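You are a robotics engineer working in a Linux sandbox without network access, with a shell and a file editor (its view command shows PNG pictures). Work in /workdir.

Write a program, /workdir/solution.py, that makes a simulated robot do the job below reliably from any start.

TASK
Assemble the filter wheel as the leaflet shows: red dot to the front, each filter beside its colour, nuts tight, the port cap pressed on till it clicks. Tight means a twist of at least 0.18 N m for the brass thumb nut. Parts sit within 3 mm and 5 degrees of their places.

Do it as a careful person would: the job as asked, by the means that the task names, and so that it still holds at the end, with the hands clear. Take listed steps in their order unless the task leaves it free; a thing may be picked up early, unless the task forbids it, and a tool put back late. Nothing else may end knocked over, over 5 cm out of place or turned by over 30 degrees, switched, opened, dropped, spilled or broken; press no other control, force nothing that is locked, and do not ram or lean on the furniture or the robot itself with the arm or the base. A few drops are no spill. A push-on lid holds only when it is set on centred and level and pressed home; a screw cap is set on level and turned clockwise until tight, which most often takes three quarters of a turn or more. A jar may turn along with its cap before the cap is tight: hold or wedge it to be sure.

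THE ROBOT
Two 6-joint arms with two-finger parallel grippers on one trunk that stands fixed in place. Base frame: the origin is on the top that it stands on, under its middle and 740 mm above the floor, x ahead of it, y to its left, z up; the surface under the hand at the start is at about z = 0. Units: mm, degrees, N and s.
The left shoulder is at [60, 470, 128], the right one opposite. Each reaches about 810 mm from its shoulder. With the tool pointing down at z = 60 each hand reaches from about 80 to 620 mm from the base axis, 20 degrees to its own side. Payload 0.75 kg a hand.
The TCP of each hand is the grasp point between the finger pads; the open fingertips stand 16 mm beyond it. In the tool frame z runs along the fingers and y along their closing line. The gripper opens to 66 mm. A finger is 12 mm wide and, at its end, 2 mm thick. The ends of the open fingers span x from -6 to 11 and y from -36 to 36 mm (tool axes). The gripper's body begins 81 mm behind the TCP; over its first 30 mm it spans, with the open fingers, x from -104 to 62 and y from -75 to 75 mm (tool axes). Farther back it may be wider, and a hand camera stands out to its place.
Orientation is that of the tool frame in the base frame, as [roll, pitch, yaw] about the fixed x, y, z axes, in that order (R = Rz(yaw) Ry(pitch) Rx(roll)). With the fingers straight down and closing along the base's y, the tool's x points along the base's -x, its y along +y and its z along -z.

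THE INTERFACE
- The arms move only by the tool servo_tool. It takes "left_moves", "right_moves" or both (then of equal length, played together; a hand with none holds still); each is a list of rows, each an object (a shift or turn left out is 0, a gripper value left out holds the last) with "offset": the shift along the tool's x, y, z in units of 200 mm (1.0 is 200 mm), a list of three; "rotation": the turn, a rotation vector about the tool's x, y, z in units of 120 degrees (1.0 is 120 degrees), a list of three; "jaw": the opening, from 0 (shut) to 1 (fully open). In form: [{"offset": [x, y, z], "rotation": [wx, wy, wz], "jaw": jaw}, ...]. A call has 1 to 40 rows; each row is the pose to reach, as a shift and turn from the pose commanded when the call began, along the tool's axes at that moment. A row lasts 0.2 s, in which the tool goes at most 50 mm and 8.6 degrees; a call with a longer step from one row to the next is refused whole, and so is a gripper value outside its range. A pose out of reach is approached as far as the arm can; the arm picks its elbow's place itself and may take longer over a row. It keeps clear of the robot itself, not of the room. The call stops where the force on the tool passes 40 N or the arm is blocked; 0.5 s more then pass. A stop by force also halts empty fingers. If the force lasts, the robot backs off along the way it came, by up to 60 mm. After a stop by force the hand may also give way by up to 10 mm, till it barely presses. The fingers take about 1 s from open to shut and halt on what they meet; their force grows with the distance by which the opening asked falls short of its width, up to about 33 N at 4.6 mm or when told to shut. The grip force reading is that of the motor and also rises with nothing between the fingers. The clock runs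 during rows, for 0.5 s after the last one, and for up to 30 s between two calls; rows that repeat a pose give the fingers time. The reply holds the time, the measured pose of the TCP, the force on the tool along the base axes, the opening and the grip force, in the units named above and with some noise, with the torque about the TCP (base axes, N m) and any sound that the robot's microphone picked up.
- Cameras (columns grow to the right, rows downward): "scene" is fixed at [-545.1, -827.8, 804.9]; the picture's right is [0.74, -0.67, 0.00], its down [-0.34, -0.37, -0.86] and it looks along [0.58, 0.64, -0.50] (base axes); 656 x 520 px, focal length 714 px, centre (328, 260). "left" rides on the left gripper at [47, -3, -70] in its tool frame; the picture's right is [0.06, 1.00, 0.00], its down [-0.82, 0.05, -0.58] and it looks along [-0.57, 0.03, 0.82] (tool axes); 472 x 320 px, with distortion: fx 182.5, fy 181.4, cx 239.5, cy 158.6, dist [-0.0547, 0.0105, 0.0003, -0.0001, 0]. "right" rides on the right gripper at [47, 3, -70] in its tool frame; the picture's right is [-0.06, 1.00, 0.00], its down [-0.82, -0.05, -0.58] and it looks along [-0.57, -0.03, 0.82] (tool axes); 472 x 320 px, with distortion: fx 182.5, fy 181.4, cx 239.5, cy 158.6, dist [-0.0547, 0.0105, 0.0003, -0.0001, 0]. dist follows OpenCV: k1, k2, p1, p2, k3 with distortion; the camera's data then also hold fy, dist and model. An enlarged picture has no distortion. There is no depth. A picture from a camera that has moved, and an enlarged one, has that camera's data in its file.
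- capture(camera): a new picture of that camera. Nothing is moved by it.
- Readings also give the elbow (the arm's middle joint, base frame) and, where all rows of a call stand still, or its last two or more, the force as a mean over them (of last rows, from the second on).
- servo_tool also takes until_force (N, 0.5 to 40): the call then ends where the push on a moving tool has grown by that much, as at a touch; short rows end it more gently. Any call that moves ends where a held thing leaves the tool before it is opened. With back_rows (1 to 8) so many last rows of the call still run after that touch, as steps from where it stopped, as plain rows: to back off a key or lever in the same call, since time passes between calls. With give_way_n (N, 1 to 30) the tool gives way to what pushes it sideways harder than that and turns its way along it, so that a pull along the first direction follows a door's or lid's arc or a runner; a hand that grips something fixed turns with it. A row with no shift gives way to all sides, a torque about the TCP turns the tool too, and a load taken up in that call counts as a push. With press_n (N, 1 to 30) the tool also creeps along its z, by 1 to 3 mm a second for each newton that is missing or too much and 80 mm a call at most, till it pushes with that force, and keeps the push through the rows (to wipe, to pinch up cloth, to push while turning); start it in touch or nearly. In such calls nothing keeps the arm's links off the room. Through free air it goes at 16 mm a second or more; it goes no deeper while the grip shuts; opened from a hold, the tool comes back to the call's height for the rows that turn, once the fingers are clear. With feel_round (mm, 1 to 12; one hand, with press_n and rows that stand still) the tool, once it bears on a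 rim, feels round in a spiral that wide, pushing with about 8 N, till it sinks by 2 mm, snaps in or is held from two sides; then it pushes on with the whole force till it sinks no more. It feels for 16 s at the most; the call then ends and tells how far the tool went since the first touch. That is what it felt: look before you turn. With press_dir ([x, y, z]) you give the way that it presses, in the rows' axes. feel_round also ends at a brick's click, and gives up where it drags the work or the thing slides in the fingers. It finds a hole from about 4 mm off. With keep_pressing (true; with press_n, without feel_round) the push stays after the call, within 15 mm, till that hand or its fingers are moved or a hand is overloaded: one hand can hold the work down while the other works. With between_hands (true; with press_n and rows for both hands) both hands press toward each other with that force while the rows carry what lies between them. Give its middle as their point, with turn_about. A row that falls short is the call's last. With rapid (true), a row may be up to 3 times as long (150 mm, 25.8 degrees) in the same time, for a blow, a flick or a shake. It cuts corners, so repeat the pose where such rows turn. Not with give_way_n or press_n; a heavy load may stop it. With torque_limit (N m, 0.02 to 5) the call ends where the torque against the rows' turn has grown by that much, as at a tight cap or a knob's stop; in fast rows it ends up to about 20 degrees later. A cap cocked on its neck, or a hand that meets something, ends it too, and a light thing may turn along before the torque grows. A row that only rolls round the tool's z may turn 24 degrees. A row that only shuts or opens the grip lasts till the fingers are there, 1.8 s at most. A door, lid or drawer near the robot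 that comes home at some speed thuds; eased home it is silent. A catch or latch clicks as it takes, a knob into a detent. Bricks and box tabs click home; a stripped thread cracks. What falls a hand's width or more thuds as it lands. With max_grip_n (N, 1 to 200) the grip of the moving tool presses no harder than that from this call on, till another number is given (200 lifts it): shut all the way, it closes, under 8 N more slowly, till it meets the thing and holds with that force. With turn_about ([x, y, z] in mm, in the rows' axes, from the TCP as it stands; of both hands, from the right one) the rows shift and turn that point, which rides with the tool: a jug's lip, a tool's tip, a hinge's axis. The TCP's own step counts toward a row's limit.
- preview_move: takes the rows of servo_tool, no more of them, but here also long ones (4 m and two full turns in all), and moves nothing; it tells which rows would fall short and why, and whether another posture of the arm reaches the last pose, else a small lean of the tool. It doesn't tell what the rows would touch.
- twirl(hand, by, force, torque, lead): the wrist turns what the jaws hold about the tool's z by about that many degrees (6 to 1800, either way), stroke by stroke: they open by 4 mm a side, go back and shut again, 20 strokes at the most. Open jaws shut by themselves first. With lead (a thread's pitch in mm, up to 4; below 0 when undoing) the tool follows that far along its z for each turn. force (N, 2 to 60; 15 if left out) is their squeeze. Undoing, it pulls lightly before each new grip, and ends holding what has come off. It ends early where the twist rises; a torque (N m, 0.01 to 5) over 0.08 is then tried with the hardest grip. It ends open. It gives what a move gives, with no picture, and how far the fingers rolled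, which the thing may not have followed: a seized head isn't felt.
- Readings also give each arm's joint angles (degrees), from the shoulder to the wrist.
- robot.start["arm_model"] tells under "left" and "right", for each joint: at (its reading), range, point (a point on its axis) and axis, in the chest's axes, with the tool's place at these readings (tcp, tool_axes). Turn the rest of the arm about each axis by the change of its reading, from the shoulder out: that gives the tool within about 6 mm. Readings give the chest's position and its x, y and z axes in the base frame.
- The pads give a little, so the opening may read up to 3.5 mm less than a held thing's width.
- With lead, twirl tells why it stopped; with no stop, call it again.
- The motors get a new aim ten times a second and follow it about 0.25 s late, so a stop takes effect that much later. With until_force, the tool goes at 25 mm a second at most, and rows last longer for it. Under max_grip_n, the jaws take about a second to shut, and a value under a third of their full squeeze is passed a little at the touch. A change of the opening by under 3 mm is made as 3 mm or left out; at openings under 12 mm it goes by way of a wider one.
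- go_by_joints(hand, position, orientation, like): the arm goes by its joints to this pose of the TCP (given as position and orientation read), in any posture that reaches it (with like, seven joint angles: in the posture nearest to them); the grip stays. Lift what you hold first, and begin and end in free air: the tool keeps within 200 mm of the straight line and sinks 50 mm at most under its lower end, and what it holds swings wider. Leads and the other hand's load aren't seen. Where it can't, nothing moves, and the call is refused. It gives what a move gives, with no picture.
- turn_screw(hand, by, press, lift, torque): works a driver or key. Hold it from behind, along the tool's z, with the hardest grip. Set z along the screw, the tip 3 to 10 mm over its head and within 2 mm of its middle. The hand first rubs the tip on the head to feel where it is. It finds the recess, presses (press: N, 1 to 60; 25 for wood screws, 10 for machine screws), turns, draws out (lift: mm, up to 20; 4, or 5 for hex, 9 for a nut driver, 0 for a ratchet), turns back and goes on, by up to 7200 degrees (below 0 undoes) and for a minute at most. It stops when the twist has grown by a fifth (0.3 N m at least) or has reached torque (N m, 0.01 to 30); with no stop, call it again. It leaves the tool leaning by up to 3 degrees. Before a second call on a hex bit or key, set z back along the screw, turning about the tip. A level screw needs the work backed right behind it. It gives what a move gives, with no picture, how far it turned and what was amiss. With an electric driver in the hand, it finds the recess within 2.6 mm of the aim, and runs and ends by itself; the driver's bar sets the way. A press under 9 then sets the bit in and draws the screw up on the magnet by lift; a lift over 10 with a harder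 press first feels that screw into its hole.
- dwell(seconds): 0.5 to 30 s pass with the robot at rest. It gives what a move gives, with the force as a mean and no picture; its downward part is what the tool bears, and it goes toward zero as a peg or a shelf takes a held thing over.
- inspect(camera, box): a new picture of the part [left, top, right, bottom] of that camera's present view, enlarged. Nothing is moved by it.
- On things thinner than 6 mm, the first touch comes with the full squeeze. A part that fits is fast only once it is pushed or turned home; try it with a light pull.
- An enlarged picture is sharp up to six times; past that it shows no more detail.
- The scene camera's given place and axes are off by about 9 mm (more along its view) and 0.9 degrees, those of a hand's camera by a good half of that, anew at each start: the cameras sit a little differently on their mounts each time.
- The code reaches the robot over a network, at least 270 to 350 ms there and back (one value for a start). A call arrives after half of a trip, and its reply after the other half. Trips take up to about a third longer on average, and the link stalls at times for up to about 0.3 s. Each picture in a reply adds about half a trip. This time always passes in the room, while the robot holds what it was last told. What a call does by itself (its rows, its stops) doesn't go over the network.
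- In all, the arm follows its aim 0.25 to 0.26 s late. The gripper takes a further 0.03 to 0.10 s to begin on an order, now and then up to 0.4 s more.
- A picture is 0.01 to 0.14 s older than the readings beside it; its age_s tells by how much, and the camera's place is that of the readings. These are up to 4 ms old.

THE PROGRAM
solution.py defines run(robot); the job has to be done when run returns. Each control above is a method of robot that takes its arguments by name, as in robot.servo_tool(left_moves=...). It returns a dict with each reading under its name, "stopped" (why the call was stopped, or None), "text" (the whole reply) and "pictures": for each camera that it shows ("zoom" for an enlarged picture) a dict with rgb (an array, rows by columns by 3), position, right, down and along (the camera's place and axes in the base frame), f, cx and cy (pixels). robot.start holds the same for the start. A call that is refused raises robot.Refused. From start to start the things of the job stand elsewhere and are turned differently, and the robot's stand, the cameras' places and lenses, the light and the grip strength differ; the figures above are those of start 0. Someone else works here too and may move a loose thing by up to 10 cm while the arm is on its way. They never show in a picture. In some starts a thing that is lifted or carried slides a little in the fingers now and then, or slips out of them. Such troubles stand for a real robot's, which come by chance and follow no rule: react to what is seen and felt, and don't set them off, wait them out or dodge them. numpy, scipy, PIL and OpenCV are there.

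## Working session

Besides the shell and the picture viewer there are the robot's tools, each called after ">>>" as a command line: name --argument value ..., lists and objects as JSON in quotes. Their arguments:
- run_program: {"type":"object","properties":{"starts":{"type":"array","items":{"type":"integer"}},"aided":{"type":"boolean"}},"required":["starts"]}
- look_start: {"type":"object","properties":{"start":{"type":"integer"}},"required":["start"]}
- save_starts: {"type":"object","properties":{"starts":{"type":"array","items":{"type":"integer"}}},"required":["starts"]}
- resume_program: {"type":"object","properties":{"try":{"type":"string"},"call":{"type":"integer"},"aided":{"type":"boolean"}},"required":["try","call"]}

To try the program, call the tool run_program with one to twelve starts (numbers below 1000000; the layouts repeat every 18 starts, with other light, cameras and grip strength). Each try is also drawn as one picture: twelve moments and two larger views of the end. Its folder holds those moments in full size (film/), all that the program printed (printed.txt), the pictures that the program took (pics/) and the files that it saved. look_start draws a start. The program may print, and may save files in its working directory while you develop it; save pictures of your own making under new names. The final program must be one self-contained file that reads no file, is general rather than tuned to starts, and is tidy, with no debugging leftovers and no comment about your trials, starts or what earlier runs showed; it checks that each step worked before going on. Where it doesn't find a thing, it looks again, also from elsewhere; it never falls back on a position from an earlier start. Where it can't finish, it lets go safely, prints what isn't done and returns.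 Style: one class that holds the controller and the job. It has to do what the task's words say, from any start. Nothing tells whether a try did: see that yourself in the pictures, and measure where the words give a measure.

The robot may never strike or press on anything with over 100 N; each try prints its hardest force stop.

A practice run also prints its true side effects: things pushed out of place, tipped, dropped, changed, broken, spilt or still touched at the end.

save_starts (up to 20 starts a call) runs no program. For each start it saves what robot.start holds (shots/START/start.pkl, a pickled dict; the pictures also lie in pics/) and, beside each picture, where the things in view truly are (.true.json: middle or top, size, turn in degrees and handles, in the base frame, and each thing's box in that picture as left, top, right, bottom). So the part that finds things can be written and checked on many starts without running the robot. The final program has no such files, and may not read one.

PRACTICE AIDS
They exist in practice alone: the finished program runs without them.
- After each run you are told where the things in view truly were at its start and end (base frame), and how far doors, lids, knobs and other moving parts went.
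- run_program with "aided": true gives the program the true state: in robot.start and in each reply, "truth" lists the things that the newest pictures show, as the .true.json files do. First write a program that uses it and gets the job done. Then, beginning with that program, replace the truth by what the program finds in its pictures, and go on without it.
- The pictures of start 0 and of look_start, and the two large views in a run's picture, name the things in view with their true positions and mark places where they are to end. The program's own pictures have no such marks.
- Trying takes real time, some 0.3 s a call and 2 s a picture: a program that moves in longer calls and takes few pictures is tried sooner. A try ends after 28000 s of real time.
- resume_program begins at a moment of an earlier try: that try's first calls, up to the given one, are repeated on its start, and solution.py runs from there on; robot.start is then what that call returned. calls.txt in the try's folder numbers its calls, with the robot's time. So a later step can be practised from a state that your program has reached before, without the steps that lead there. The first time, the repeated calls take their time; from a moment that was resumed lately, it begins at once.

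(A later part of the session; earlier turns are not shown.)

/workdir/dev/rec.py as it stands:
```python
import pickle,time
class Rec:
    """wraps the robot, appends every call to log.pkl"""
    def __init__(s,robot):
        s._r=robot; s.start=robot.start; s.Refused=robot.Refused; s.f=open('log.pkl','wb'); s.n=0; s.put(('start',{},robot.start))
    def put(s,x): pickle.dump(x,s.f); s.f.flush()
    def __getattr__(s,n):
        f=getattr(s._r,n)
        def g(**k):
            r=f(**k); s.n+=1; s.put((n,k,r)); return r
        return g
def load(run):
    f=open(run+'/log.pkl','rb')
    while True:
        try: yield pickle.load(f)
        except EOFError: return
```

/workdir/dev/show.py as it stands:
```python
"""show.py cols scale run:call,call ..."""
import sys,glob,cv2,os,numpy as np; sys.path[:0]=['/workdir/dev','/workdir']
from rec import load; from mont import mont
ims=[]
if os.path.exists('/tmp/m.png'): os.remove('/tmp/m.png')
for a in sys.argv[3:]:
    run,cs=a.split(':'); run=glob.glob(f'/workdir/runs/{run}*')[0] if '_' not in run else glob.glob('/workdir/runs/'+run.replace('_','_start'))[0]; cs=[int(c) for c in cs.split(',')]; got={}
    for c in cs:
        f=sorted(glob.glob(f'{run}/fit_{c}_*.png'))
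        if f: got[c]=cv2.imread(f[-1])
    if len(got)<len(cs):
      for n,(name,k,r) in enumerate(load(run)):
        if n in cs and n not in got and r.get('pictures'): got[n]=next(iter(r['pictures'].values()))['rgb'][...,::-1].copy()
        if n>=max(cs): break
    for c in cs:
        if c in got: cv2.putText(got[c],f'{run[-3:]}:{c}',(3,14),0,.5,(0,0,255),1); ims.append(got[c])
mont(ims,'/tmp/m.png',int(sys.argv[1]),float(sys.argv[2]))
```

```bash
cd /workdir; grep -v "port" /tmp/t5.txt | awk '{m=substr($0,index($0," 0.")+1,4); print}' | cut -c1-150 | head -190
```

```text
132 226 cover    0.92 z 0.8 r1.1 0.91 z 0.8 t 0.2 | 0.92 z 0.8 r1.1 0.91 z 0.8 t 0.2 |
132 429 right nu 0.83 z 1.7 r0.7 0.90 z 1.7 t 1.0 | 0.85 z 2.0 r0.8 0.84 z 1.9 t 1.0 | 0.83 z 1.7 r0.7 0.90 z 1.7 t 1.0 |
148 241 cover    0.89 z 0.8 r0.4 0.89 z 0.7 t 0.3 | 0.89 z 0.8 r0.4 0.89 z 0.7 t 0.3 |
148 414 right nu 0.86 z 1.9 r0.2 0.89 z 1.6 t 2.0 | 0.88 z 2.0 r0.2 0.91 z 1.8 t 2.1 | 0.86 z 2.0 r0.2 0.91 z 1.7 t 2.0 |
114 200 bush     0.85 z 0.5 r0.4 0.85 z 0.5 t 0.2 | 0.85 z 0.8 r0.5 0.85 z 0.8 t 0.3 |
114 240 wheel    0.94 z 0.3 r0.2 0.94 z 0.3 t 0.1 | 0.94 z 0.3 r0.2 0.94 z 0.3 t 0.1 |
114 274 red cell 0.95 z-0.5 r1.5 0.96 z-0.5 t 0.8 | 0.95 z-0.4 r1.5 0.97 z-0.2 t 1.4 |
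114 304 orange c 0.96 z-0.3 r0.3 0.96 z-0.2 t 0.6 | 0.96 z-0.3 r0.3 0.96 z-0.2 t 0.7 |
114 335 yellow c 0.46 z-0.3 r0.8 0.40 z-0.3 t 5.4 | 0.94 z-0.2 r3.3 0.94 z-0.2 t 0.2 |
114 338 yellow c 0.94 z-0.3 r0.3 0.95 z-0.1 t 1.1 | 0.94 z-0.3 r0.3 0.95 z-0.1 t 1.1 |
114 369 green ce 0.92 z-0.9 r1.3 0.90 z-0.9 t 0.5 | 0.92 z-0.9 r1.3 0.90 z-0.9 t 0.5 |
114 403 teal cel 0.68 z 2.4 r0.4 0.81 z 2.2 t 4.7 | 0.69 z 2.4 r0.3 0.80 z 2.2 t 4.7 |
114 406 teal cel 0.61 z 1.7 r1.0 0.70 z 1.8 t 3.4 | 0.66 z 2.7 r1.1 0.70 z 2.8 t 3.7 |
114 413 teal cel 0.88 z-0.2 r0.4 0.88 z-0.2 t 0.1 | 0.88 z-0.2 r0.4 0.88 z-0.2 t 0.1 |
114 447 blue cel 0.90 z-0.5 r0.3 0.94 z-0.1 t 1.1 | 0.92 z-0.5 r0.3 0.95 z-0.0 t 1.2 |
114 482 purple c 0.89 z-0.5 r0.9 0.95 z-0.7 t 0.8 | 0.89 z-0.5 r0.9 0.95 z-0.7 t 0.8 |
114 509 grey cel 0.90 z-0.3 r0.6 0.91 z-0.1 t 0.6 | 0.91 z-0.2 r0.5 0.91 z-0.0 t 0.6 |
114 549 cover    0.90 z 0.7 r0.7 0.90 z 0.7 t 0.0 | 0.90 z 0.7 r0.7 0.90 z 0.7 t 0.0 |
114 602 left nut 0.92 z 6.6 r0.4 0.93 z 6.6 t 0.4 | 0.93 z 6.8 r0.5 0.91 z 6.8 t 0.5 | 0.93 z 6.7 r0.4 0.92 z 6.8 t 0.5 |
114 675 left nut 0.89 z 0.9 r0.6 0.93 z 0.6 t 2.8 | 0.89 z 1.1 r0.5 0.96 z 1.0 t 2.4 | 0.90 z 1.0 r0.6 0.96 z 0.8 t 2.4 |
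114 1114 right nu 0.91 z 5.8 r0.4 0.89 z 5.5 t 0.7 | 0.94 z 6.0 r0.3 0.92 z 6.2 t 1.5 | 0.93 z 6.2 r0.3 0.92 z 6.3 t 1.5 |
114 1169 right nu 0.79 z 2.4 r1.0 0.81 z 2.4 t 1.4 | 0.76 z 2.6 r1.0 0.77 z 2.5 t 1.2 | 0.79 z 2.4 r1.0 0.81 z 2.4 t 1.4 |
114 1172 right nu 0.90 z 0.1 r0.1 0.89 z 1.1 t 2.2 | 0.89 z 1.6 r0.4 0.89 z 2.2 t 3.3 | 0.86 z 1.0 r0.2 0.84 z 0.9 t 2.5 |
114 1240 back nut 0.83 z 7.4 r0.2 0.84 z 7.4 t 2.6 | 0.83 z 7.7 r0.3 0.90 z 7.7 t 1.6 | 0.84 z 7.8 r0.4 0.88 z 7.9 t 1.5 |
114 1399 back nut 0.88 z 1.9 r0.7 0.85 z 1.9 t 1.1 | 0.88 z 2.1 r0.7 0.87 z 2.1 t 1.1 | 0.88 z 2.1 r0.7 0.85 z 2.0 t 1.1 |
114 1473 back nut 0.88 z 1.5 r0.7 0.86 z 1.0 t 1.3 | 0.89 z 1.8 r0.8 0.85 z 1.2 t 1.2 | 0.88 z 1.6 r0.7 0.86 z 1.0 t 1.1 |
117 136 bush     1.00 z 0.4 r0.3 1.00 z 0.3 t 0.2 | 1.00 z 0.6 r0.2 1.00 z 0.6 t 0.2 |
117 173 wheel    0.93 z 0.1 r0.3 0.93 z 0.1 t 0.2 | 0.93 z 0.1 r0.3 0.93 z 0.1 t 0.2 |
117 206 red cell 0.93 z-0.4 r1.1 0.89 z-0.8 t 0.6 | 0.93 z-0.4 r1.2 0.89 z-0.7 t 0.6 |
117 236 orange c 0.96 z-0.2 r0.8 0.95 z-0.2 t 0.7 | 0.96 z-0.2 r0.8 0.96 z-0.1 t 0.8 |
117 265 yellow c 0.96 z-0.2 r1.0 0.96 z-0.2 t 0.4 | 0.96 z-0.2 r1.0 0.96 z-0.1 t 0.5 |
117 294 green ce 0.93 z-0.7 r0.9 0.94 z-0.7 t 0.4 | 0.93 z-0.7 r0.9 0.94 z-0.7 t 0.4 |
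117 326 teal cel 0.96 z-0.8 r1.1 0.96 z-0.9 t 0.6 | 0.96 z-0.8 r1.1 0.96 z-0.9 t 0.6 |
117 369 blue cel 0.91 z-0.5 r0.6 0.96 z-0.8 t 2.1 | 0.90 z-0.4 r0.6 0.95 z-0.7 t 1.9 |
117 401 purple c 0.92 z-0.5 r0.4 0.91 z-0.4 t 0.2 | 0.92 z-0.5 r0.4 0.91 z-0.4 t 0.2 |
117 430 grey cel 0.93 z-0.4 r0.7 0.92 z-0.2 t 0.6 | 0.93 z-0.3 r0.7 0.92 z-0.2 t 0.6 |
117 488 cover    0.92 z 0.5 r0.5 0.92 z 0.5 t 0.1 | 0.92 z 0.5 r0.5 0.92 z 0.5 t 0.1 |
117 523 left nut 0.92 z 6.5 r0.6 0.93 z 6.5 t 0.6 | 0.92 z 7.0 r0.8 0.88 z 7.1 t 1.0 | 0.92 z 6.8 r0.7 0.89 z 7.1 t 1.0 |
117 635 left nut 0.89 z 1.0 r0.3 0.92 z 1.2 t 0.8 | 0.93 z 1.7 r0.5 0.92 z 1.3 t 1.2 | 0.91 z 1.3 r0.4 0.97 z 1.5 t 1.5 |
117 924 right nu 0.89 z 5.9 r0.3 0.92 z 6.1 t 1.0 | 0.90 z 6.2 r0.3 0.93 z 6.7 t 1.2 | 0.92 z 6.4 r0.2 0.91 z 7.0 t 1.3 |
117 985 right nu 0.83 z 2.0 r0.2 0.85 z 2.1 t 0.4 | 0.85 z 2.2 r0.3 0.84 z 2.3 t 0.3 | 0.84 z 2.1 r0.3 0.84 z 2.2 t 0.4 |
117 1289 back nut 0.91 z 7.8 r0.3 0.93 z 7.9 t 1.5 | 0.91 z 8.2 r0.4 0.92 z 8.0 t 1.5 | 0.89 z 8.3 r0.4 0.93 z 8.2 t 1.5 |
117 1292 back nut 0.85 z 7.3 r0.1 0.85 z 7.4 t 1.3 | 0.84 z 7.6 r0.2 0.84 z 7.6 t 1.3 | 0.84 z 7.6 r0.2 0.84 z 7.6 t 1.3 |
117 1356 back nut 0.82 z 1.7 r0.3 0.84 z 2.0 t 0.4 | 0.84 z 2.0 r0.3 0.82 z 2.4 t 0.7 | 0.82 z 1.7 r0.3 0.84 z 1.8 t 0.4 |
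112 147 bush     0.82 z 0.5 r0.8 0.82 z 0.5 t 0.2 | 0.82 z 0.6 r0.8 0.82 z 0.7 t 0.2 |
112 181 wheel    0.95 z-0.4 r0.6 0.95 z-0.4 t 0.2 | 0.95 z-0.4 r0.6 0.95 z-0.4 t 0.2 |
112 245 red cell 0.98 z-0.0 r1.6 0.98 z-0.1 t 0.3 | 0.98 z-0.0 r1.6 0.98 z-0.0 t 0.3 |
112 278 orange c 0.56 z 1.8 r2.4 0.76 z 3.1 t 9.3 | 0.54 z 1.9 r2.4 0.61 z 3.0 t 5.1 |
112 281 orange c 0.74 z 3.0 r1.0 0.79 z 3.4 t 6.6 | 0.74 z 3.2 r1.1 0.79 z 3.6 t 6.0 |
112 288 orange c 0.96 z-0.6 r0.3 0.97 z-0.6 t 0.6 | 0.96 z-0.6 r0.3 0.97 z-0.6 t 0.6 |
112 318 yellow c 0.96 z-0.8 r1.2 0.96 z-0.8 t 0.6 | 0.96 z-0.8 r1.2 0.96 z-0.8 t 0.6 |
112 351 green ce 0.90 z-0.4 r0.8 0.94 z-0.7 t 1.1 | 0.90 z-0.4 r0.8 0.94 z-0.7 t 1.1 |
112 403 teal cel 0.90 z-0.4 r0.3 0.90 z-0.5 t 0.5 | 0.90 z-0.4 r0.3 0.90 z-0.5 t 0.5 |
112 462 blue cel 0.96 z-0.5 r2.6 0.95 z-0.4 t 0.4 | 0.96 z-0.5 r2.6 0.95 z-0.4 t 0.4 |
112 465 blue cel 0.94 z-0.7 r0.4 0.95 z-0.7 t 0.3 | 0.94 z-0.7 r0.4 0.95 z-0.7 t 0.3 |
112 494 purple c 0.92 z-0.6 r2.1 0.92 z-0.6 t 0.1 | 0.92 z-0.6 r2.1 0.92 z-0.6 t 0.1 |
112 577 grey cel 0.93 z-0.9 r0.4 0.90 z-1.1 t 1.1 | 0.92 z-0.7 r0.3 0.90 z-1.0 t 1.1 |
112 631 cover    0.88 z 1.1 r0.2 0.88 z 1.1 t 0.1 | 0.88 z 1.1 r0.2 0.88 z 1.1 t 0.1 |
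112 656 left nut 0.87 z 7.3 r0.5 0.88 z 7.2 t 2.0 | 0.90 z 7.7 r0.5 0.88 z 7.7 t 1.5 | 0.90 z 7.9 r0.6 0.88 z 7.8 t 1.6 |
112 711 left nut 0.87 z 1.2 r0.2 0.89 z 1.4 t 2.0 | 0.88 z 1.6 r0.0 0.90 z 1.8 t 0.8 | 0.88 z 1.5 r0.1 0.89 z 1.7 t 1.1 |
112 740 right nu 0.87 z 6.8 r0.2 0.83 z 6.9 t 0.8 | 0.87 z 7.2 r0.3 0.84 z 7.0 t 0.7 | 0.88 z 7.3 r0.4 0.87 z 7.1 t 0.7 |
112 799 right nu 0.89 z 0.1 r0.3 0.88 z 0.5 t 1.3 | 0.90 z 0.3 r0.2 0.93 z 1.0 t 1.8 | 0.88 z 0.2 r0.3 0.90 z 0.5 t 2.4 |
112 830 back nut 0.84 z 7.4 r0.3 0.83 z 7.1 t 1.8 | 0.82 z 7.6 r0.3 0.85 z 7.4 t 1.6 | 0.81 z 7.8 r0.4 0.87 z 7.6 t 1.3 |
112 889 back nut 0.85 z 0.6 r0.5 0.85 z 0.5 t 1.0 | 0.87 z 0.8 r0.4 0.85 z 0.7 t 0.8 | 0.87 z 0.7 r0.4 0.87 z 0.6 t 0.8 |
156 114 bush     0.98 z 0.5 r0.5 0.98 z 0.4 t 0.6 | 0.98 z 0.6 r0.5 0.98 z 0.5 t 0.6 |
156 176 wheel    0.93 z 0.2 r0.3 0.93 z 0.2 t 0.1 | 0.93 z 0.2 r0.3 0.93 z 0.2 t 0.1 |
156 215 red cell 0.95 z-0.5 r1.3 0.96 z-0.9 t 1.0 | 0.95 z-0.5 r1.3 0.96 z-0.8 t 1.0 |
156 241 orange c 0.97 z-0.2 r0.1 0.97 z-0.2 t 0.2 | 0.97 z-0.2 r0.2 0.97 z-0.2 t 0.3 |
156 272 yellow c 0.96 z-0.1 r1.4 0.96 z 0.0 t 1.0 | 0.96 z-0.1 r1.4 0.96 z 0.1 t 1.0 |
156 298 green ce 0.93 z-0.5 r2.4 0.94 z-0.4 t 0.8 | 0.93 z-0.5 r2.4 0.94 z-0.4 t 0.8 |
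156 301 green ce 0.93 z-0.4 r0.4 0.95 z-0.5 t 0.4 | 0.93 z-0.4 r0.4 0.95 z-0.5 t 0.4 |
156 332 teal cel 0.96 z-0.7 r0.8 0.96 z-0.8 t 0.6 | 0.96 z-0.7 r0.8 0.96 z-0.8 t 0.6 |
156 367 blue cel 0.92 z-0.3 r0.4 0.94 z-0.2 t 1.9 | 0.91 z-0.3 r0.4 0.92 z-0.2 t 1.8 |
156 398 purple c 0.97 z 0.0 r1.8 0.97 z 0.1 t 0.2 | 0.97 z 0.0 r1.8 0.97 z 0.1 t 0.2 |
156 428 grey cel 0.90 z-0.2 r2.4 0.94 z 0.3 t 1.3 | 0.91 z-0.1 r2.3 0.94 z 0.3 t 1.4 |
156 431 grey cel 0.92 z-0.9 r0.4 0.93 z-0.8 t 2.5 | 0.92 z-0.9 r0.4 0.93 z-0.8 t 2.5 |
156 533 cover    0.92 z 0.8 r1.2 0.93 z 0.8 t 0.2 | 0.92 z 0.8 r1.2 0.92 z 0.8 t 0.2 |
156 561 left nut 0.92 z 7.1 r0.3 0.91 z 7.1 t 1.1 | 0.93 z 7.4 r0.2 0.91 z 7.2 t 1.3 | 0.93 z 7.4 r0.2 0.93 z 7.3 t 1.2 |
156 623 left nut 0.94 z 1.1 r0.9 0.87 z 1.4 t 2.5 | 0.90 z 1.7 r1.1 0.91 z 2.0 t 1.1 | 0.94 z 1.2 r1.0 0.92 z 1.5 t 0.5 |
156 675 right nu 0.86 z 6.1 r0.3 0.89 z 6.3 t 1.3 | 0.89 z 6.4 r0.2 0.93 z 6.8 t 2.5 | 0.88 z 6.5 r0.2 0.95 z 6.7 t 1.3 |
156 744 right nu 0.84 z 1.7 r0.3 0.88 z 1.7 t 0.2 | 0.88 z 2.0 r0.4 0.81 z 2.3 t 1.3 | 0.86 z 1.8 r0.4 0.89 z 1.9 t 0.4 |
156 806 back nut 0.86 z 6.8 r0.0 0.86 z 6.8 t 0.4 | 0.86 z 7.0 r0.1 0.86 z 7.0 t 0.1 | 0.86 z 7.1 r0.2 0.86 z 7.2 t 0.1 |
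156 862 back nut 0.89 z 2.1 r0.2 0.89 z 1.9 t 1.4 | 0.89 z 2.2 r0.2 0.87 z 2.2 t 1.4 | 0.89 z 2.2 r0.2 0.88 z 2.1 t 1.2 |
164 164 bush     0.95 z 0.3 r0.5 0.97 z 0.2 t 0.3 | 0.97 z 0.4 r0.5 0.79 z 2.1 t 5.8 |
164 204 wheel    0.96 z-0.1 r0.3 0.96 z-0.1 t 0.1 | 0.96 z-0.1 r0.3 0.96 z-0.1 t 0.1 |
164 270 red cell 0.96 z-0.6 r1.0 0.95 z-0.6 t 0.8 | 0.96 z-0.6 r1.0 0.96 z-0.5 t 1.0 |
164 313 orange c 0.97 z-0.5 r0.3 0.90 z-1.7 t 1.6 | 0.97 z-0.5 r0.3 0.96 z-0.5 t 0.4 |
164 343 yellow c 0.96 z-0.1 r0.8 0.96 z-0.0 t 0.2 | 0.96 z-0.0 r0.8 0.96 z-0.0 t 0.2 |
164 400 green ce 0.89 z-0.5 r0.4 0.91 z-0.0 t 1.3 | 0.88 z-0.4 r0.4 0.90 z 0.0 t 1.4 |
164 459 teal cel 0.89 z-0.3 r1.4 0.96 z-0.8 t 1.2 | 0.94 z-0.2 r1.4 0.90 z 0.3 t 1.7 |
164 514 blue cel 0.96 z-0.5 r1.0 0.96 z-0.7 t 0.5 | 0.96 z-0.5 r1.0 0.96 z-0.7 t 0.5 |
164 541 purple c 0.93 z-0.2 r1.0 0.95 z 0.1 t 0.9 | 0.93 z-0.2 r1.0 0.95 z 0.1 t 1.0 |
164 662 grey cel 0.90 z-0.6 r0.4 0.91 z-0.1 t 1.6 | 0.90 z-0.5 r0.5 0.91 z-0.1 t 1.6 |
164 719 cover    0.90 z 0.7 r1.0 0.90 z 0.7 t 0.1 | 0.90 z 0.7 r1.0 0.90 z 0.7 t 0.1 |
164 749 left nut 0.85 z 7.3 r0.6 0.84 z 7.3 t 1.0 | 0.86 z 7.5 r0.7 0.83 z 7.4 t 0.7 | 0.86 z 7.5 r0.7 0.83 z 7.4 t 0.7 |
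164 804 left nut 0.91 z 1.0 r0.3 0.90 z 1.2 t 0.9 | 0.90 z 1.4 r0.2 0.91 z 1.7 t 1.4 | 0.90 z 1.1 r0.3 0.92 z 1.2 t 1.2 |
164 832 right nu 0.91 z 7.9 r0.1 0.91 z 7.9 t 1.5 | 0.89 z 8.7 r0.2 0.90 z 8.5 t 1.1 | 0.89 z 8.8 r0.3 0.90 z 8.8 t 0.8 |
164 835 right nu 0.74 z 6.7 r0.2 0.80 z 6.6 t 2.5 | 0.73 z 7.0 r0.3 0.78 z 7.0 t 2.8 | 0.73 z 7.0 r0.3 0.78 z 7.0 t 2.8 |
164 897 right nu 0.95 z 1.4 r0.3 0.92 z 1.4 t 1.1 | 0.92 z 1.7 r0.4 0.95 z 1.2 t 2.3 | 0.92 z 1.5 r0.3 0.92 z 1.4 t 1.2 |
164 928 back nut 0.89 z 7.2 r0.1 0.85 z 7.3 t 0.7 | 0.89 z 7.4 r0.1 0.85 z 7.4 t 0.7 | 0.89 z 7.4 r0.1 0.85 z 7.4 t 0.7 |
164 989 back nut 0.89 z 0.2 r0.4 0.92 z-0.1 t 1.5 | 0.92 z 1.1 r0.1 0.87 z 1.1 t 0.6 | 0.89 z 0.2 r0.4 0.92 z-0.1 t 1.5 |
167 141 bush     0.93 z 0.4 r0.1 0.93 z 0.3 t 0.2 | 0.93 z 0.6 r0.1 0.81 z 0.6 t 0.8 |
167 197 wheel    0.95 z 0.1 r0.3 0.95 z 0.1 t 0.0 | 0.95 z 0.1 r0.3 0.95 z 0.1 t 0.0 |
167 264 red cell 0.96 z-0.2 r0.8 0.96 z-0.2 t 0.2 | 0.96 z-0.2 r0.8 0.96 z-0.2 t 0.2 |
167 290 orange c 0.97 z-0.3 r0.4 0.97 z-0.4 t 0.7 | 0.96 z-0.3 r0.4 0.97 z-0.4 t 0.6 |
167 320 yellow c 0.96 z-0.2 r1.3 0.96 z-0.2 t 0.6 | 0.96 z-0.2 r1.3 0.96 z-0.1 t 0.6 |
167 381 green ce 0.96 z-0.3 r0.7 0.95 z-0.4 t 0.3 | 0.96 z-0.3 r0.7 0.95 z-0.3 t 0.2 |
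167 411 teal cel 0.98 z-0.4 r0.4 0.98 z-0.4 t 0.3 | 0.98 z-0.4 r0.4 0.98 z-0.3 t 0.3 |
167 438 blue cel 0.97 z-0.8 r2.3 0.97 z-0.8 t 0.3 | 0.97 z-0.8 r2.3 0.97 z-0.8 t 0.3 |
167 501 purple c 0.96 z-0.7 r0.8 0.95 z-0.7 t 0.4 | 0.96 z-0.6 r0.8 0.95 z-0.7 t 0.4 |
167 577 grey cel 0.95 z-0.4 r0.2 0.95 z-0.2 t 0.7 | 0.94 z-0.3 r0.2 0.94 z-0.2 t 0.7 |
167 619 cover    0.94 z 0.9 r0.5 0.94 z 0.8 t 0.1 | 0.94 z 0.9 r0.5 0.94 z 0.8 t 0.1 |
167 648 left nut 0.86 z 7.3 r0.1 0.83 z 7.3 t 0.5 | 0.86 z 7.5 r0.2 0.86 z 7.5 t 0.4 | 0.88 z 7.6 r0.2 0.89 z 7.5 t 0.3 |
167 703 left nut 0.93 z 0.3 r0.4 0.92 z 0.2 t 1.6 | 0.95 z 1.2 r0.2 0.93 z 1.1 t 0.5 | 0.95 z 0.9 r0.2 0.91 z 0.7 t 1.0 |
167 727 right nu 0.86 z 7.8 r0.4 0.89 z 7.8 t 0.7 | 0.85 z 7.9 r0.4 0.89 z 8.0 t 0.6 | 0.85 z 7.9 r0.4 0.89 z 8.0 t 0.6 |
167 730 right nu 0.85 z 7.8 r0.5 0.91 z 7.7 t 1.5 | 0.86 z 8.0 r0.6 0.91 z 7.9 t 1.5 | 0.88 z 8.1 r0.6 0.90 z 8.1 t 1.5 |
167 737 right nu 0.86 z 7.7 r0.8 0.86 z 7.7 t 1.3 | 0.86 z 7.9 r0.8 0.91 z 7.8 t 1.2 | 0.86 z 7.8 r0.8 0.91 z 7.8 t 1.2 |
167 795 right nu 0.92 z 0.9 r0.6 0.95 z 1.1 t 1.5 | 0.94 z 1.3 r0.7 0.97 z 1.2 t 1.7 | 0.90 z 1.1 r0.7 0.95 z 1.2 t 1.5 |
167 820 back nut 0.80 z 6.9 r0.0 0.85 z 7.0 t 1.1 | 0.81 z 7.6 r0.2 0.84 z 7.4 t 1.1 | 0.82 z 7.7 r0.3 0.89 z 7.5 t 1.2 |
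167 879 back nut 0.90 z 0.1 r0.3 0.89 z-0.1 t 0.4 | 0.91 z 0.4 r0.3 0.86 z 0.7 t 2.0 | 0.89 z 0.1 r0.3 0.90 z-0.1 t 0.5 |
170 151 bush     0.82 z 0.9 r0.4 0.79 z 0.9 t 0.5 | 0.82 z 1.1 r0.4 0.80 z 1.3 t 2.0 |
170 201 wheel    0.93 z-0.0 r0.1 0.92 z-0.0 t 0.1 | 0.93 z-0.0 r0.1 0.92 z-0.0 t 0.1 |
170 239 red cell 0.98 z-0.5 r1.5 0.97 z-0.5 t 0.2 | 0.98 z-0.5 r1.5 0.97 z-0.5 t 0.2 |
170 289 orange c 0.97 z-0.3 r1.6 0.98 z-0.3 t 0.4 | 0.97 z-0.3 r1.6 0.98 z-0.2 t 0.6 |
170 318 yellow c 0.93 z-0.5 r0.8 0.96 z-0.3 t 0.7 | 0.93 z-0.5 r0.8 0.96 z-0.3 t 0.7 |
170 353 green ce 0.93 z-0.1 r0.8 0.92 z-0.1 t 0.5 | 0.93 z-0.1 r0.7 0.92 z-0.1 t 0.5 |
170 412 teal cel 0.92 z-1.9 r2.6 0.84 z-3.3 t 4.6 | 0.92 z-1.9 r2.6 0.84 z-3.3 t 4.6 |
170 415 teal cel 0.94 z-0.2 r0.2 0.95 z-0.1 t 0.5 | 0.94 z-0.2 r0.2 0.95 z-0.1 t 0.6 |
170 474 blue cel 0.98 z-0.4 r1.5 0.98 z-0.4 t 0.5 | 0.98 z-0.3 r1.5 0.97 z-0.4 t 0.5 |
170 530 purple c 0.86 z-0.2 r0.8 0.87 z 0.0 t 0.9 | 0.86 z-0.1 r0.8 0.87 z 0.1 t 0.9 |
170 592 grey cel 0.92 z-1.1 r0.9 0.92 z-1.2 t 1.0 | 0.91 z-1.1 r0.9 0.92 z-1.2 t 1.0 |
170 653 cover    0.88 z 1.1 r0.7 0.88 z 1.1 t 0.2 | 0.88 z 1.1 r0.7 0.88 z 1.1 t 0.2 |
170 683 left nut 0.91 z 8.0 r0.7 0.89 z 7.9 t 0.7 | 0.91 z 8.4 r0.8 0.89 z 8.2 t 1.3 | 0.92 z 8.5 r0.8 0.88 z 8.3 t 1.2 |
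170 686 left nut 0.90 z 7.6 r0.2 0.88 z 7.5 t 0.5 | 0.92 z 7.9 r0.2 0.92 z 7.9 t 0.0 | 0.91 z 7.9 r0.2 0.93 z 7.8 t 0.1 |
170 744 left nut 0.92 z 0.8 r0.5 0.90 z-0.2 t 2.7 | 0.91 z 1.2 r0.5 0.93 z 1.2 t 0.8 | 0.89 z 1.0 r0.5 0.92 z 0.9 t 0.9 |
170 777 right nu 0.91 z 7.9 r0.5 0.93 z 8.0 t 1.0 | 0.92 z 8.2 r0.6 0.94 z 8.2 t 1.0 | 0.93 z 8.3 r0.6 0.95 z 8.3 t 1.0 |
170 780 right nu 0.85 z 7.8 r0.1 0.89 z 8.0 t 2.3 | 0.88 z 8.2 r0.2 0.91 z 8.3 t 2.1 | 0.83 z 8.0 r0.1 0.90 z 8.2 t 2.2 |
170 787 right nu 0.85 z 7.9 r0.5 0.90 z 7.8 t 1.0 | 0.90 z 8.0 r0.5 0.92 z 8.0 t 0.9 | 0.88 z 8.0 r0.5 0.91 z 7.9 t 0.9 |
170 845 right nu 0.90 z 0.7 r0.3 0.91 z 0.8 t 1.7 | 0.90 z 1.0 r0.4 0.90 z 0.5 t 1.4 | 0.90 z 0.9 r0.3 0.90 z 0.4 t 1.3 |
170 993 back nut 0.84 z 7.5 r0.3 0.86 z 7.5 t 1.9 | 0.82 z 7.8 r0.3 0.86 z 7.7 t 1.9 | 0.83 z 7.7 r0.3 0.86 z 7.6 t 1.9 |
170 1056 back nut 0.90 z 0.5 r0.3 0.92 z-0.6 t 2.8 | 0.89 z 0.9 r0.3 0.93 z 0.5 t 1.2 | 0.89 z 0.7 r0.3 0.92 z 0.6 t 0.5 |
172 179 bush     0.93 z-0.1 r0.3 0.93 z-0.1 t 0.1 | 0.97 z 0.3 r0.3 0.95 z 0.2 t 0.1 |
172 234 wheel    0.95 z-0.2 r0.8 0.95 z-0.2 t 0.1 | 0.95 z-0.2 r0.8 0.95 z-0.2 t 0.1 |
172 295 red cell 0.93 z-1.0 r3.4 0.95 z-1.1 t 0.3 | 0.92 z-1.0 r3.4 0.93 z-1.0 t 0.2 |
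172 298 red cell 0.95 z-0.4 r0.2 0.93 z-0.4 t 0.4 | 0.95 z-0.4 r0.2 0.93 z-0.4 t 0.4 |
172 328 orange c 0.97 z-0.4 r1.8 0.97 z-0.4 t 0.6 | 0.98 z-0.3 r1.8 0.97 z-0.4 t 0.6 |
172 367 yellow c 0.59 z 2.3 r0.8 0.58 z 1.8 t 4.1 | 0.57 z 2.8 r0.8 0.70 z 4.4 t 7.9 |
172 370 yellow c 0.72 z 3.5 r1.2 0.77 z 4.5 t 4.9 | 0.72 z 3.6 r1.3 0.79 z 4.6 t 4.9 |
172 377 yellow c 0.96 z-0.4 r0.3 0.97 z-0.4 t 0.2 | 0.96 z-0.3 r0.3 0.96 z-0.4 t 0.2 |
172 434 green ce 0.94 z-0.5 r1.2 0.96 z-0.4 t 0.7 | 0.94 z-0.5 r1.2 0.96 z-0.4 t 0.7 |
172 492 teal cel 0.90 z-0.6 r2.0 0.90 z-0.3 t 1.0 | 0.89 z-0.6 r2.0 0.90 z-0.3 t 1.1 |
172 549 blue cel 0.98 z-0.8 r1.2 0.97 z-0.7 t 0.5 | 0.98 z-0.7 r1.2 0.97 z-0.7 t 0.5 |
172 608 purple c 0.96 z-1.0 r0.5 0.96 z-0.9 t 0.8 | 0.96 z-1.0 r0.5 0.96 z-0.9 t 0.8 |
172 639 grey cel 0.96 z-0.9 r0.7 0.94 z-1.8 t 1.6 | 0.96 z-0.9 r0.7 0.93 z-0.8 t 0.4 |
172 681 cover    0.85 z 0.5 r0.6 0.85 z 0.5 t 0.1 | 0.85 z 0.5 r0.6 0.85 z 0.5 t 0.1 |
172 705 left nut 0.92 z 7.1 r0.5 0.89 z 7.3 t 1.3 | 0.93 z 7.3 r0.4 0.93 z 7.7 t 1.6 | 0.92 z 7.2 r0.5 0.93 z 7.7 t 1.6 |
172 763 left nut 0.94 z 0.3 r0.7 0.97 z-0.2 t 1.6 | 0.97 z 1.1 r0.8 0.98 z 1.1 t 0.7 | 0.95 z 0.4 r0.7 0.95 z-0.1 t 1.6 |
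172 787 right nu 0.90 z 7.3 r0.7 0.91 z 7.4 t 1.6 | 0.90 z 7.5 r0.7 0.93 z 7.7 t 1.2 | 0.85 z 7.9 r0.8 0.90 z 7.7 t 1.7 |
172 846 right nu 0.93 z-0.5 r0.9 0.94 z-0.5 t 1.1 | 0.91 z-0.4 r0.9 0.93 z-0.3 t 1.2 | 0.93 z-0.4 r0.9 0.94 z-0.4 t 1.1 |
172 870 back nut 0.88 z 7.2 r0.5 0.86 z 7.2 t 1.4 | 0.85 z 7.5 r0.6 0.88 z 7.4 t 1.1 | 0.85 z 7.6 r0.6 0.89 z 7.5 t 1.1 |
172 928 back nut 0.88 z-0.1 r1.0 0.85 z-0.6 t 3.5 | 0.84 z 0.6 r1.1 0.84 z 0.3 t 1.3 | 0.89 z 0.1 r1.0 0.86 z-0.4 t 3.1 |
```

```bash
cd /workdir; sed -n '/==== fitting the wheel/,/==== turning/p' runs/022_start156/dbg.txt | cut -c1-200; sed -n '/==== fitting the cover/,/==== fitting the left/p' runs/022_start156/dbg.txt | cut -c1-200; echo; sed -n '/==== fitting the back nut/,/==== fitting the port/p' runs/022_start170/dbg.txt | cut -c1-200; echo;  sed -n '/==== fitting the bush/,/==== turning/p' runs/022_start172/dbg.txt | cut -c1-200
```

```text
[114 t203] ==== fitting the wheel
[121 t212] examine wheel right [ 206. -220.] [0.98] [ 206.6 -220.3    0.1  -78.5    0. ]
[125 t220] arrive 2 [-0.39  0.39  0.53]
[126 t222] PRINT fitting the wheel: the fingers have not got it right [ 209.3  -220.04   26.49] 0.00
[139 t238] examine wheel right [ 206.61 -220.26] [0.31, 0.26] None
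[148 t256] round [ 206.61 -220.26] [array([ 144., -268.])]
[153 t265] examine wheel right [ 144. -268.] [0.99] [ 142.9 -268.5   -0.1  -79.     0.1]
[157 t272] arrive 2 [-0.48  0.46 -0.31]
[160 t277] picked right [ 145.3 -267.8   27.4   15.   180. ] 25.20 grip 20.80
[163 t282] held [0.95, 0.95] [ 0.46 -0.23 -0.14] lean 0.08 0.04 [ 3.45 -0.25 27.46]
[164 t282] carrier base [0.61, 0.61] [-0.16 -0.15 -0.17  0.02] -0.30
[166 t287] line 1 [-0.02 -0.48 -7.81  0.62 -0.6  -0.15]
[171 t295] lower True 5 [ 0.21  0.08 -0.25 -0.07  0.32 -0.21] [0.8 1.6 2.3] 
[176 t301] check [0.93] [-0.28  0.11  0.24  0.06  0.07  0.15]
[176 t301] ==== turning the wheel
[438 t718] ==== fitting the cover
[447 t731] examine cover right [198.  70.] [0.38, 0.84] [230.6  97.   -0.2  40.3   0.1]
[458 t749] arrive 5 [ 0.71  0.   -0.53]
[461 t754] picked right [235.2 101.   29.   45.  173. ] 29.00 grip 21.20
[463 t756] held [0.91, 0.92] [ 0.15 -0.31 -0.09] lean 7.09 7.01 [ 9.06  0.12 28.68]
[464 t756] carrier base [0.97] [ 0.   -0.12  0.05 -0.02] -0.31
[466 t760] line 1 [ -2.05   0.71 -11.85  -0.87  -0.55   0.01]
[468 t764] lower False 2 [ -2.39   0.42 -14.01  -0.16  -0.07  -0.  ] [-1.  -0.9 15.1] 
[472 t767] held [0.9, 0.8] [ 0.01 -0.03 -0.11] lean 7.01 7.05 [ 9.07  0.09 28.57]
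[473 t767] carrier base [0.97] [-0.   -0.23 -0.   -0.02] -0.33
[476 t775] line 2 [-1.32  0.58 -8.59 -1.32 -0.49  0.05]
[478 t779] lower False 2 [ -2.48   0.55 -13.87  -0.63  -0.01  -0.15] [-2.5 -2.  13.8] 
[482 t782] held [0.8, 0.82] [-0.02 -0.22  0.02] lean 7.05 7.06 [ 9.05 -0.13 28.59]
[483 t782] carrier base [1.0] [ 0.    0.05 -0.27  0.01] -0.32
[485 t787] line 1 [-1.47  0.46 -7.93 -0.97 -0.68  0.04]
[487 t790] lower False 2 [ -2.53   0.98 -14.53  -0.38  -0.3   -0.16] [-3.1 -4.4  9.9] 
[488 t791] PRINT fitting the cover: it does not go on its seat right [311.93 -77.27 105.05] 29.00
[490 t792] held [0.82, 0.76] [-0.01  0.04  0.13] lean 7.06 7.17 [ 9.04 -0.09 28.72]
[490 t792] free [ 368.9 -328.    30.4   24.7  172.8]
[507 t819] examine cover right [ 370.3  -327.15] [0.9, 0.43] [ 364.4 -327.5    0.1   19.3    0.1]
[515 t834] arrive 2 [-0.54  0.09  0.32]
[518 t839] picked right [ 371.5 -325.2   29.1   15.   180. ] 29.00 grip 21.40
[520 t842] held [0.85, 0.84] [-0.49 -0.34 -0.28] lean -0.08 -0.23 [ 7.27 -0.78 28.48]
[521 t842] carrier base [0.73] [-0.58  0.26  0.18  0.  ] -0.32
[523 t846] line 1 [-0.2  -0.2  -5.31 -0.52 -0.38  0.07]
[528 t854] lower True 5 [-0.86  0.37 -0.88 -0.13 -0.39  0.13] [-1.4 -1.  12.4] 
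[533 t860] check [0.93] [ 1.03  0.58  0.76  0.08 -0.2  -0.01]
[533 t860] ==== fitting the left nut

[845 t1527] ==== fitting the back nut
[847 t1533] previews 2 right [ 471.2 -562.2   20.   -60.   180. ]
[854 t1543] examine back nut right [ 470. -560.] [0.41, 0.24, 0.75, 0.36, 0.39, 0.33, 0.31] [ 471.7 -566.2   13.8  -89.3   89.1]
[865 t1565] arrive 5 [ 0.37 -0.72  0.62]
[866 t1566] PRINT fitting the back nut: the fingers have not got it right [ 473.46 -578.97   23.75] 21.10
[871 t1571] previews 2 right [ 471.1 -571.8   20.   105.   180. ]
[880 t1585] examine back nut right [ 471.79 -574.24] [0.42, 0.37, 0.45, 0.53, 0.51, 0.36, 0.37] None
[889 t1605] round [ 471.79 -574.24] [array([ 528., -560.]), array([ 464., -560.]), array([ 294., -552.]), array([ 486., -560.])]
[897 t1618] examine back nut right [ 528. -560.] [0.31, 0.3, 0.45, 0.4, 0.43, 0.33, 0.36] None
[907 t1637] examine back nut right [ 464. -560.] [0.37, 0.24, 0.76, 0.42, 0.36, 0.33, 0.28] [ 470.9 -566.1   15.6  -89.2   89.2]
[915 t1655] arrive 2 [-0.95  0.34  1.17]
[916 t1656] PRINT fitting the back nut: the fingers have not got it right [ 473.73 -582.44   21.72] 21.10
[929 t1675] examine back nut right [ 470.97 -574.13] [0.36, 0.32, 0.72, 0.35, 0.41, 0.26, 0.33] None
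[938 t1694] round [ 470.97 -574.13] [array([ 464., -560.]), array([ 484., -560.]), array([ 550., -560.]), array([ 292., -554.])]
[946 t1707] examine back nut right [ 464. -560.] [0.35, 0.32, 0.71, 0.43, 0.33, 0.34, 0.34] None
[957 t1728] examine back nut right [ 484. -560.] [0.31, 0.33, 0.54, 0.44, 0.36, 0.39, 0.3] None
[967 t1746] examine back nut right [ 550. -560.] [0.33, 0.36, 0.36, 0.38, 0.38, 0.3, 0.35] None
[972 t1754] examine back nut left [332. 260.] [0.87, 0.42] [334.  259.2   1.1   0.    0.3]
[976 t1762] arrive 2 [-0.54 -0.25  0.85]
[979 t1766] picked left [336.2 258.   21.1 -30.  180. ] 24.40 grip 26.80
[981 t1769] held [0.77, 0.87] [-0.79 -0.34  1.19] lean -0.16 0.28 [ 2.41 -0.31 20.16]
[982 t1769] carrier base [0.66, 0.3] [ 0.52 -0.67  0.92 -0.04] 0.98
[986 t1778] line 3 [-0.09  0.03 -4.67 -0.1  -0.47 -0.03]
[988 t1782] lower True 2 [-0.73  0.43 -6.29  0.01 -0.47 -0.1 ] [ 0.7 -1.7  6.6] 
[993 t1787] check [0.86] [ 0.29 -0.3   7.49 -0.04 -1.89 -0.  ]
[1002 t1801] arrive 6 [ 0.22  0.03 -0.98]
[1005 t1810] roll 300 300 0.04 24.80 [368.82  80.37  86.9 ] 
[1009 t1826] roll 300 299 0.05 24.40 [369.02  80.27  85.72] 
[1013 t1839] roll 300 299 0.05 24.80 [369.31  80.26  84.8 ] 
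[1017 t1852] roll 300 299 0.07 24.80 [369.01  80.55  84.2 ] 
[1021 t1866] roll 300 300 0.05 24.80 [368.04  80.56  84.68] 
[1025 t1882] roll 300 299 0.05 24.80 [368.32  80.56  84.06] 
[1029 t1896] roll 300 299 0.08 24.80 [368.72  80.36  84.04] 
[1034 t1905] arrive 3 [-0.24 -0.13  0.56]
[1037 t1912] roll 300 81 -0.14 24.80 [369.99  80.35  86.02] stopped in row 9 (left hand): the torque grew by the amount asked; the
[1041 t1918] roll 9 8 0.17 24.80 [369.41  80.35  85.93] 
[1042 t1919] roll 9 8 0.31 24.40 [369.39  80.45  85.94] 
[1043 t1921] roll 9 9 0.21 24.80 [369.4   80.35  85.83] 
[1044 t1923] roll 9 9 0.19 24.80 [369.41  80.45  85.84] 
[1048 t1928] roll 9 7 0.16 24.80 [369.4   79.95  86.12] 
[1049 t1930] roll 9 9 0.18 24.40 [369.29  80.05  86.12] 
[1050 t1931] roll 9 9 0.23 24.80 [369.29  79.94  86.12] 
[1051 t1933] roll 9 9 0.16 24.80 [369.29  79.85  86.12] 
[1056 t1938] check [0.92] [-0.02  0.71 -0.58  2.11  1.79  0.  ]
[1056 t1938] ==== fitting the port cap

[88 t153] ==== fitting the bush
[92 t161] previews 4 right [ 103.2 -183.8   18.8   60.   180. ]
[96 t167] examine bush right [ 102. -186.] [0.97] [ 103.1 -185.1   -0.6   -0.     0.1]
[100 t172] arrive 2 [-0.91  0.31  0.01]
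[101 t174] PRINT fitting the bush: the fingers have not got it right [ 104.5  -182.41   17.23] 0.00
[110 t186] examine bush right [ 103.1  -185.12] [] None
[119 t201] round [ 103.1  -185.12] [array([ 100., -254.]), array([ 196., -112.]), array([202., -82.])]
[121 t201] previews 2 right [ 102.2 -252.8   18.8   30.   180. ]
[125 t209] examine bush right [ 100. -254.] [0.97] [  99.8 -254.5   -0.5   -0.     0.1]
[129 t214] arrive 2 [-0.69  0.21  0.21]
[132 t219] picked right [ 102.  -253.3   18.3   30.   180. ] 20.40 grip 32.20
[133 t219] held [0.89, 0.89] [-0.18 -0.45  0.08] lean -0.24 -0.32 [ 2.26 -0.45 17.63]
[133 t219] free [136.  -38.7  17.6  80.  179.7]
[144 t240] previews 4 left [137.7 -43.7  18.8 -60.  180. ]
[148 t246] examine bush left [136.5  -41.55] [0.96] [138.4 -42.9  -2.    0.    0.2]
[156 t259] arrive 2 [ 0.1  -0.04 -0.96]
[159 t264] picked left [140.8 -43.6  16.7 -15.  180. ] 20.70 grip 31.60
[162 t267] held [1.0, 1.0] [-0.06  0.33 -0.1 ] lean 0.03 -0.07 [ 2.3   0.33 17.25]
[163 t267] carrier base [0.89] [0.71 0.47 0.06 0.01] -1.25
[166 t275] line 2 [ -0.98  -0.5  -10.31   0.04  -0.93   0.08]
[174 t287] lower True 8 [ 0.06  0.23 -0.04 -0.11  0.46  0.13] [-0.1 -0.6 11.9] 
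[179 t292] check [0.93] [-0.19 -0.24 -0.1   0.06  0.1  -0.  ]
[179 t292] ==== fitting the wheel
[186 t301] examine wheel left [ 234. -106.] [0.99] [ 241.  -105.5   -1.4 -126.9    0.3]
[191 t308] arrive 3 [0.91 0.32 0.1 ]
[194 t313] PRINT fitting the wheel: it has slipped out of the fingers left [237.03 -91.42 110.85] 0.00
[202 t322] examine wheel left [237.11 -91.74] [0.97] [ 239.  -100.5   -1.5 -121.9    0.3]
[211 t338] arrive 3 [-0.4   1.31 -0.42]
[214 t342] picked left [ 238.4 -101.4   26.2 -120.   173. ] 25.20 grip 31.90
[218 t350] held [0.95, 0.95] [-0.33  0.37 -0.36] lean 7.16 7.22 [ 4.44  0.29 26.25]
[219 t350] carrier base [0.86] [-0.33  0.37 -0.06  0.  ] -1.25
[223 t361] line 3 [-1.29 -0.14 -7.94  0.95 -0.33 -0.23]
[229 t370] lower True 6 [-0.67  0.32  0.37  0.12  0.02 -0.23] [-0.8  1.7  5.1] 
[234 t375] check [0.95] [ 0.2  -0.81 -0.18 -0.01 -0.11  0.13]
[234 t375] ==== turning the wheel
```

```bash
cd /workdir; sed -n '/==== fitting the grey/,/==== turning/p' runs/022_start164/dbg.txt | cut -c1-200; echo; sed -n '/==== fitting the grey/,/==== turning/p' runs/022_start112/dbg.txt | cut -c1-200; for s in 156 164 167 170 172 112; do grep "====" runs/022_start$s/dbg.txt | awk '{printf "%s ", substr($1,2)}'; echo; done
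```

```text
[541 t891] ==== fitting the grey cell
[546 t900] examine grey cell left [158. 160.] [] None
[555 t915] round [158. 160.] [array([216., 272.])]
[557 t915] previews 2 left [218.2 273.2  24.2  30.  180. ]
[564 t925] examine grey cell left [216. 272.] [0.11, 0.14, 0.18, 0.33] None
[574 t939] examine grey cell left [266. 212.] [0.0, 0.31, 0.32, 0.2] None
[604 t1005] survey
[609 t1014] examine grey cell right [ 392. -204.] [0.76] [ 392.5 -207.5    0.4    0.     0.2]
[617 t1027] arrive 2 [ 0.19 -0.21  0.66]
[620 t1032] picked right [ 391.9 -205.1   24.6  105.   180. ] 23.80 grip 33.40
[621 t1032] held [0.99, 0.99] [ 0.54  0.01 -0.43] lean 0.16 0.15 [ 3.52  0.05 21.77]
[621 t1032] free [233.4 -53.3  21.8  67.4 179.9]
[632 t1052] previews 4 left [233.9 -57.4  24.2 -60.  180. ]
[636 t1059] examine grey cell left [232.65 -55.19] [0.7, 0.4, 0.52, 0.78] [230.9 -49.9  -1.3  -0.    0.1]
[644 t1072] arrive 6 [ 1.25 -0.26  0.79]
[647 t1076] picked left [232.7 -51.6  22.9 -45.  180. ] 23.80 grip 32.90
[651 t1083] held [0.83, 0.85] [-0.05 -0.21 -0.42] lean 0.28 0.33 [ 1.23 -0.13 22.98]
[652 t1083] carrier wheel [0.93] [ 0.1  -0.21  0.02  0.76] 1.22
[655 t1091] line 2 [ 0.04 -1.9  -9.23  1.47  0.05  0.27]
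[657 t1094] lower True 2 [ 0.26 -0.74 -2.7   0.07 -0.05  0.38] [-2.2  2.5 13.6] 
[662 t1099] check [0.98] [-0.32 -0.31 -0.64 -0.2   0.23 -0.  ]
[662 t1099] ==== turning the wheel

[494 t855] ==== fitting the grey cell
[499 t862] examine grey cell left [ 274. -106.] [] None
[509 t884] round [ 274. -106.] []
[511 t889] previews 2 left [ 182.3 -115.    24.4  -75.   173. ]
[514 t896] examine grey cell left [ 182. -114.] [] None
[544 t964] survey
[546 t969] previews 2 left [247.2 257.8  24.2 -60.  180. ]
[549 t975] examine grey cell left [246. 260.] [] None
[556 t983] examine grey cell left [368. 174.] [0.88] [367.9 172.5  -0.8   0.    0.2]
[560 t990] arrive 2 [ 0.34 -0.   -1.38]
[563 t994] picked left [ 367.3  170.1   23.4 -105.   180. ] 23.80 grip 20.60
[566 t998] held [0.94, 0.94] [ 0.16  0.2  -0.34] lean 0.29 0.22 [ 2.34  0.21 23.83]
[567 t998] carrier wheel [0.85] [-0.2  -0.29  0.16 -2.68] -6.26
[569 t1002] line 1 [-0.38  0.99 -9.04 -1.39 -0.27 -0.02]
[572 t1007] lower True 3 [ 0.22 -0.18  0.53 -0.38  0.09 -0.01] [0.6 0.7 4.6] 
[577 t1013] check [0.91] [-0.47 -0.3  -0.89 -0.33  0.7  -0.  ]
[577 t1013] ==== turning the wheel
0 86 114 176 183 215 241 272 301 332 367 398 431 438 533 623 744 862 
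0 98 164 204 211 270 313 343 400 459 514 541 662 686 719 804 897 989 
0 85 141 197 204 264 290 320 381 411 438 501 577 584 619 703 795 879 
0 85 151 201 208 239 289 318 353 415 474 530 592 616 653 744 845 1056 
0 88 179 234 241 298 328 377 434 492 549 608 639 646 681 763 846 928 
0 86 147 181 188 245 288 318 351 403 465 494 577 601 631 711 799 889 
```

```bash
cd /workdir; python3 dev/show.py 3 1.2 022_170:853,854,907,880,887,888
```

```text
(no output)
```

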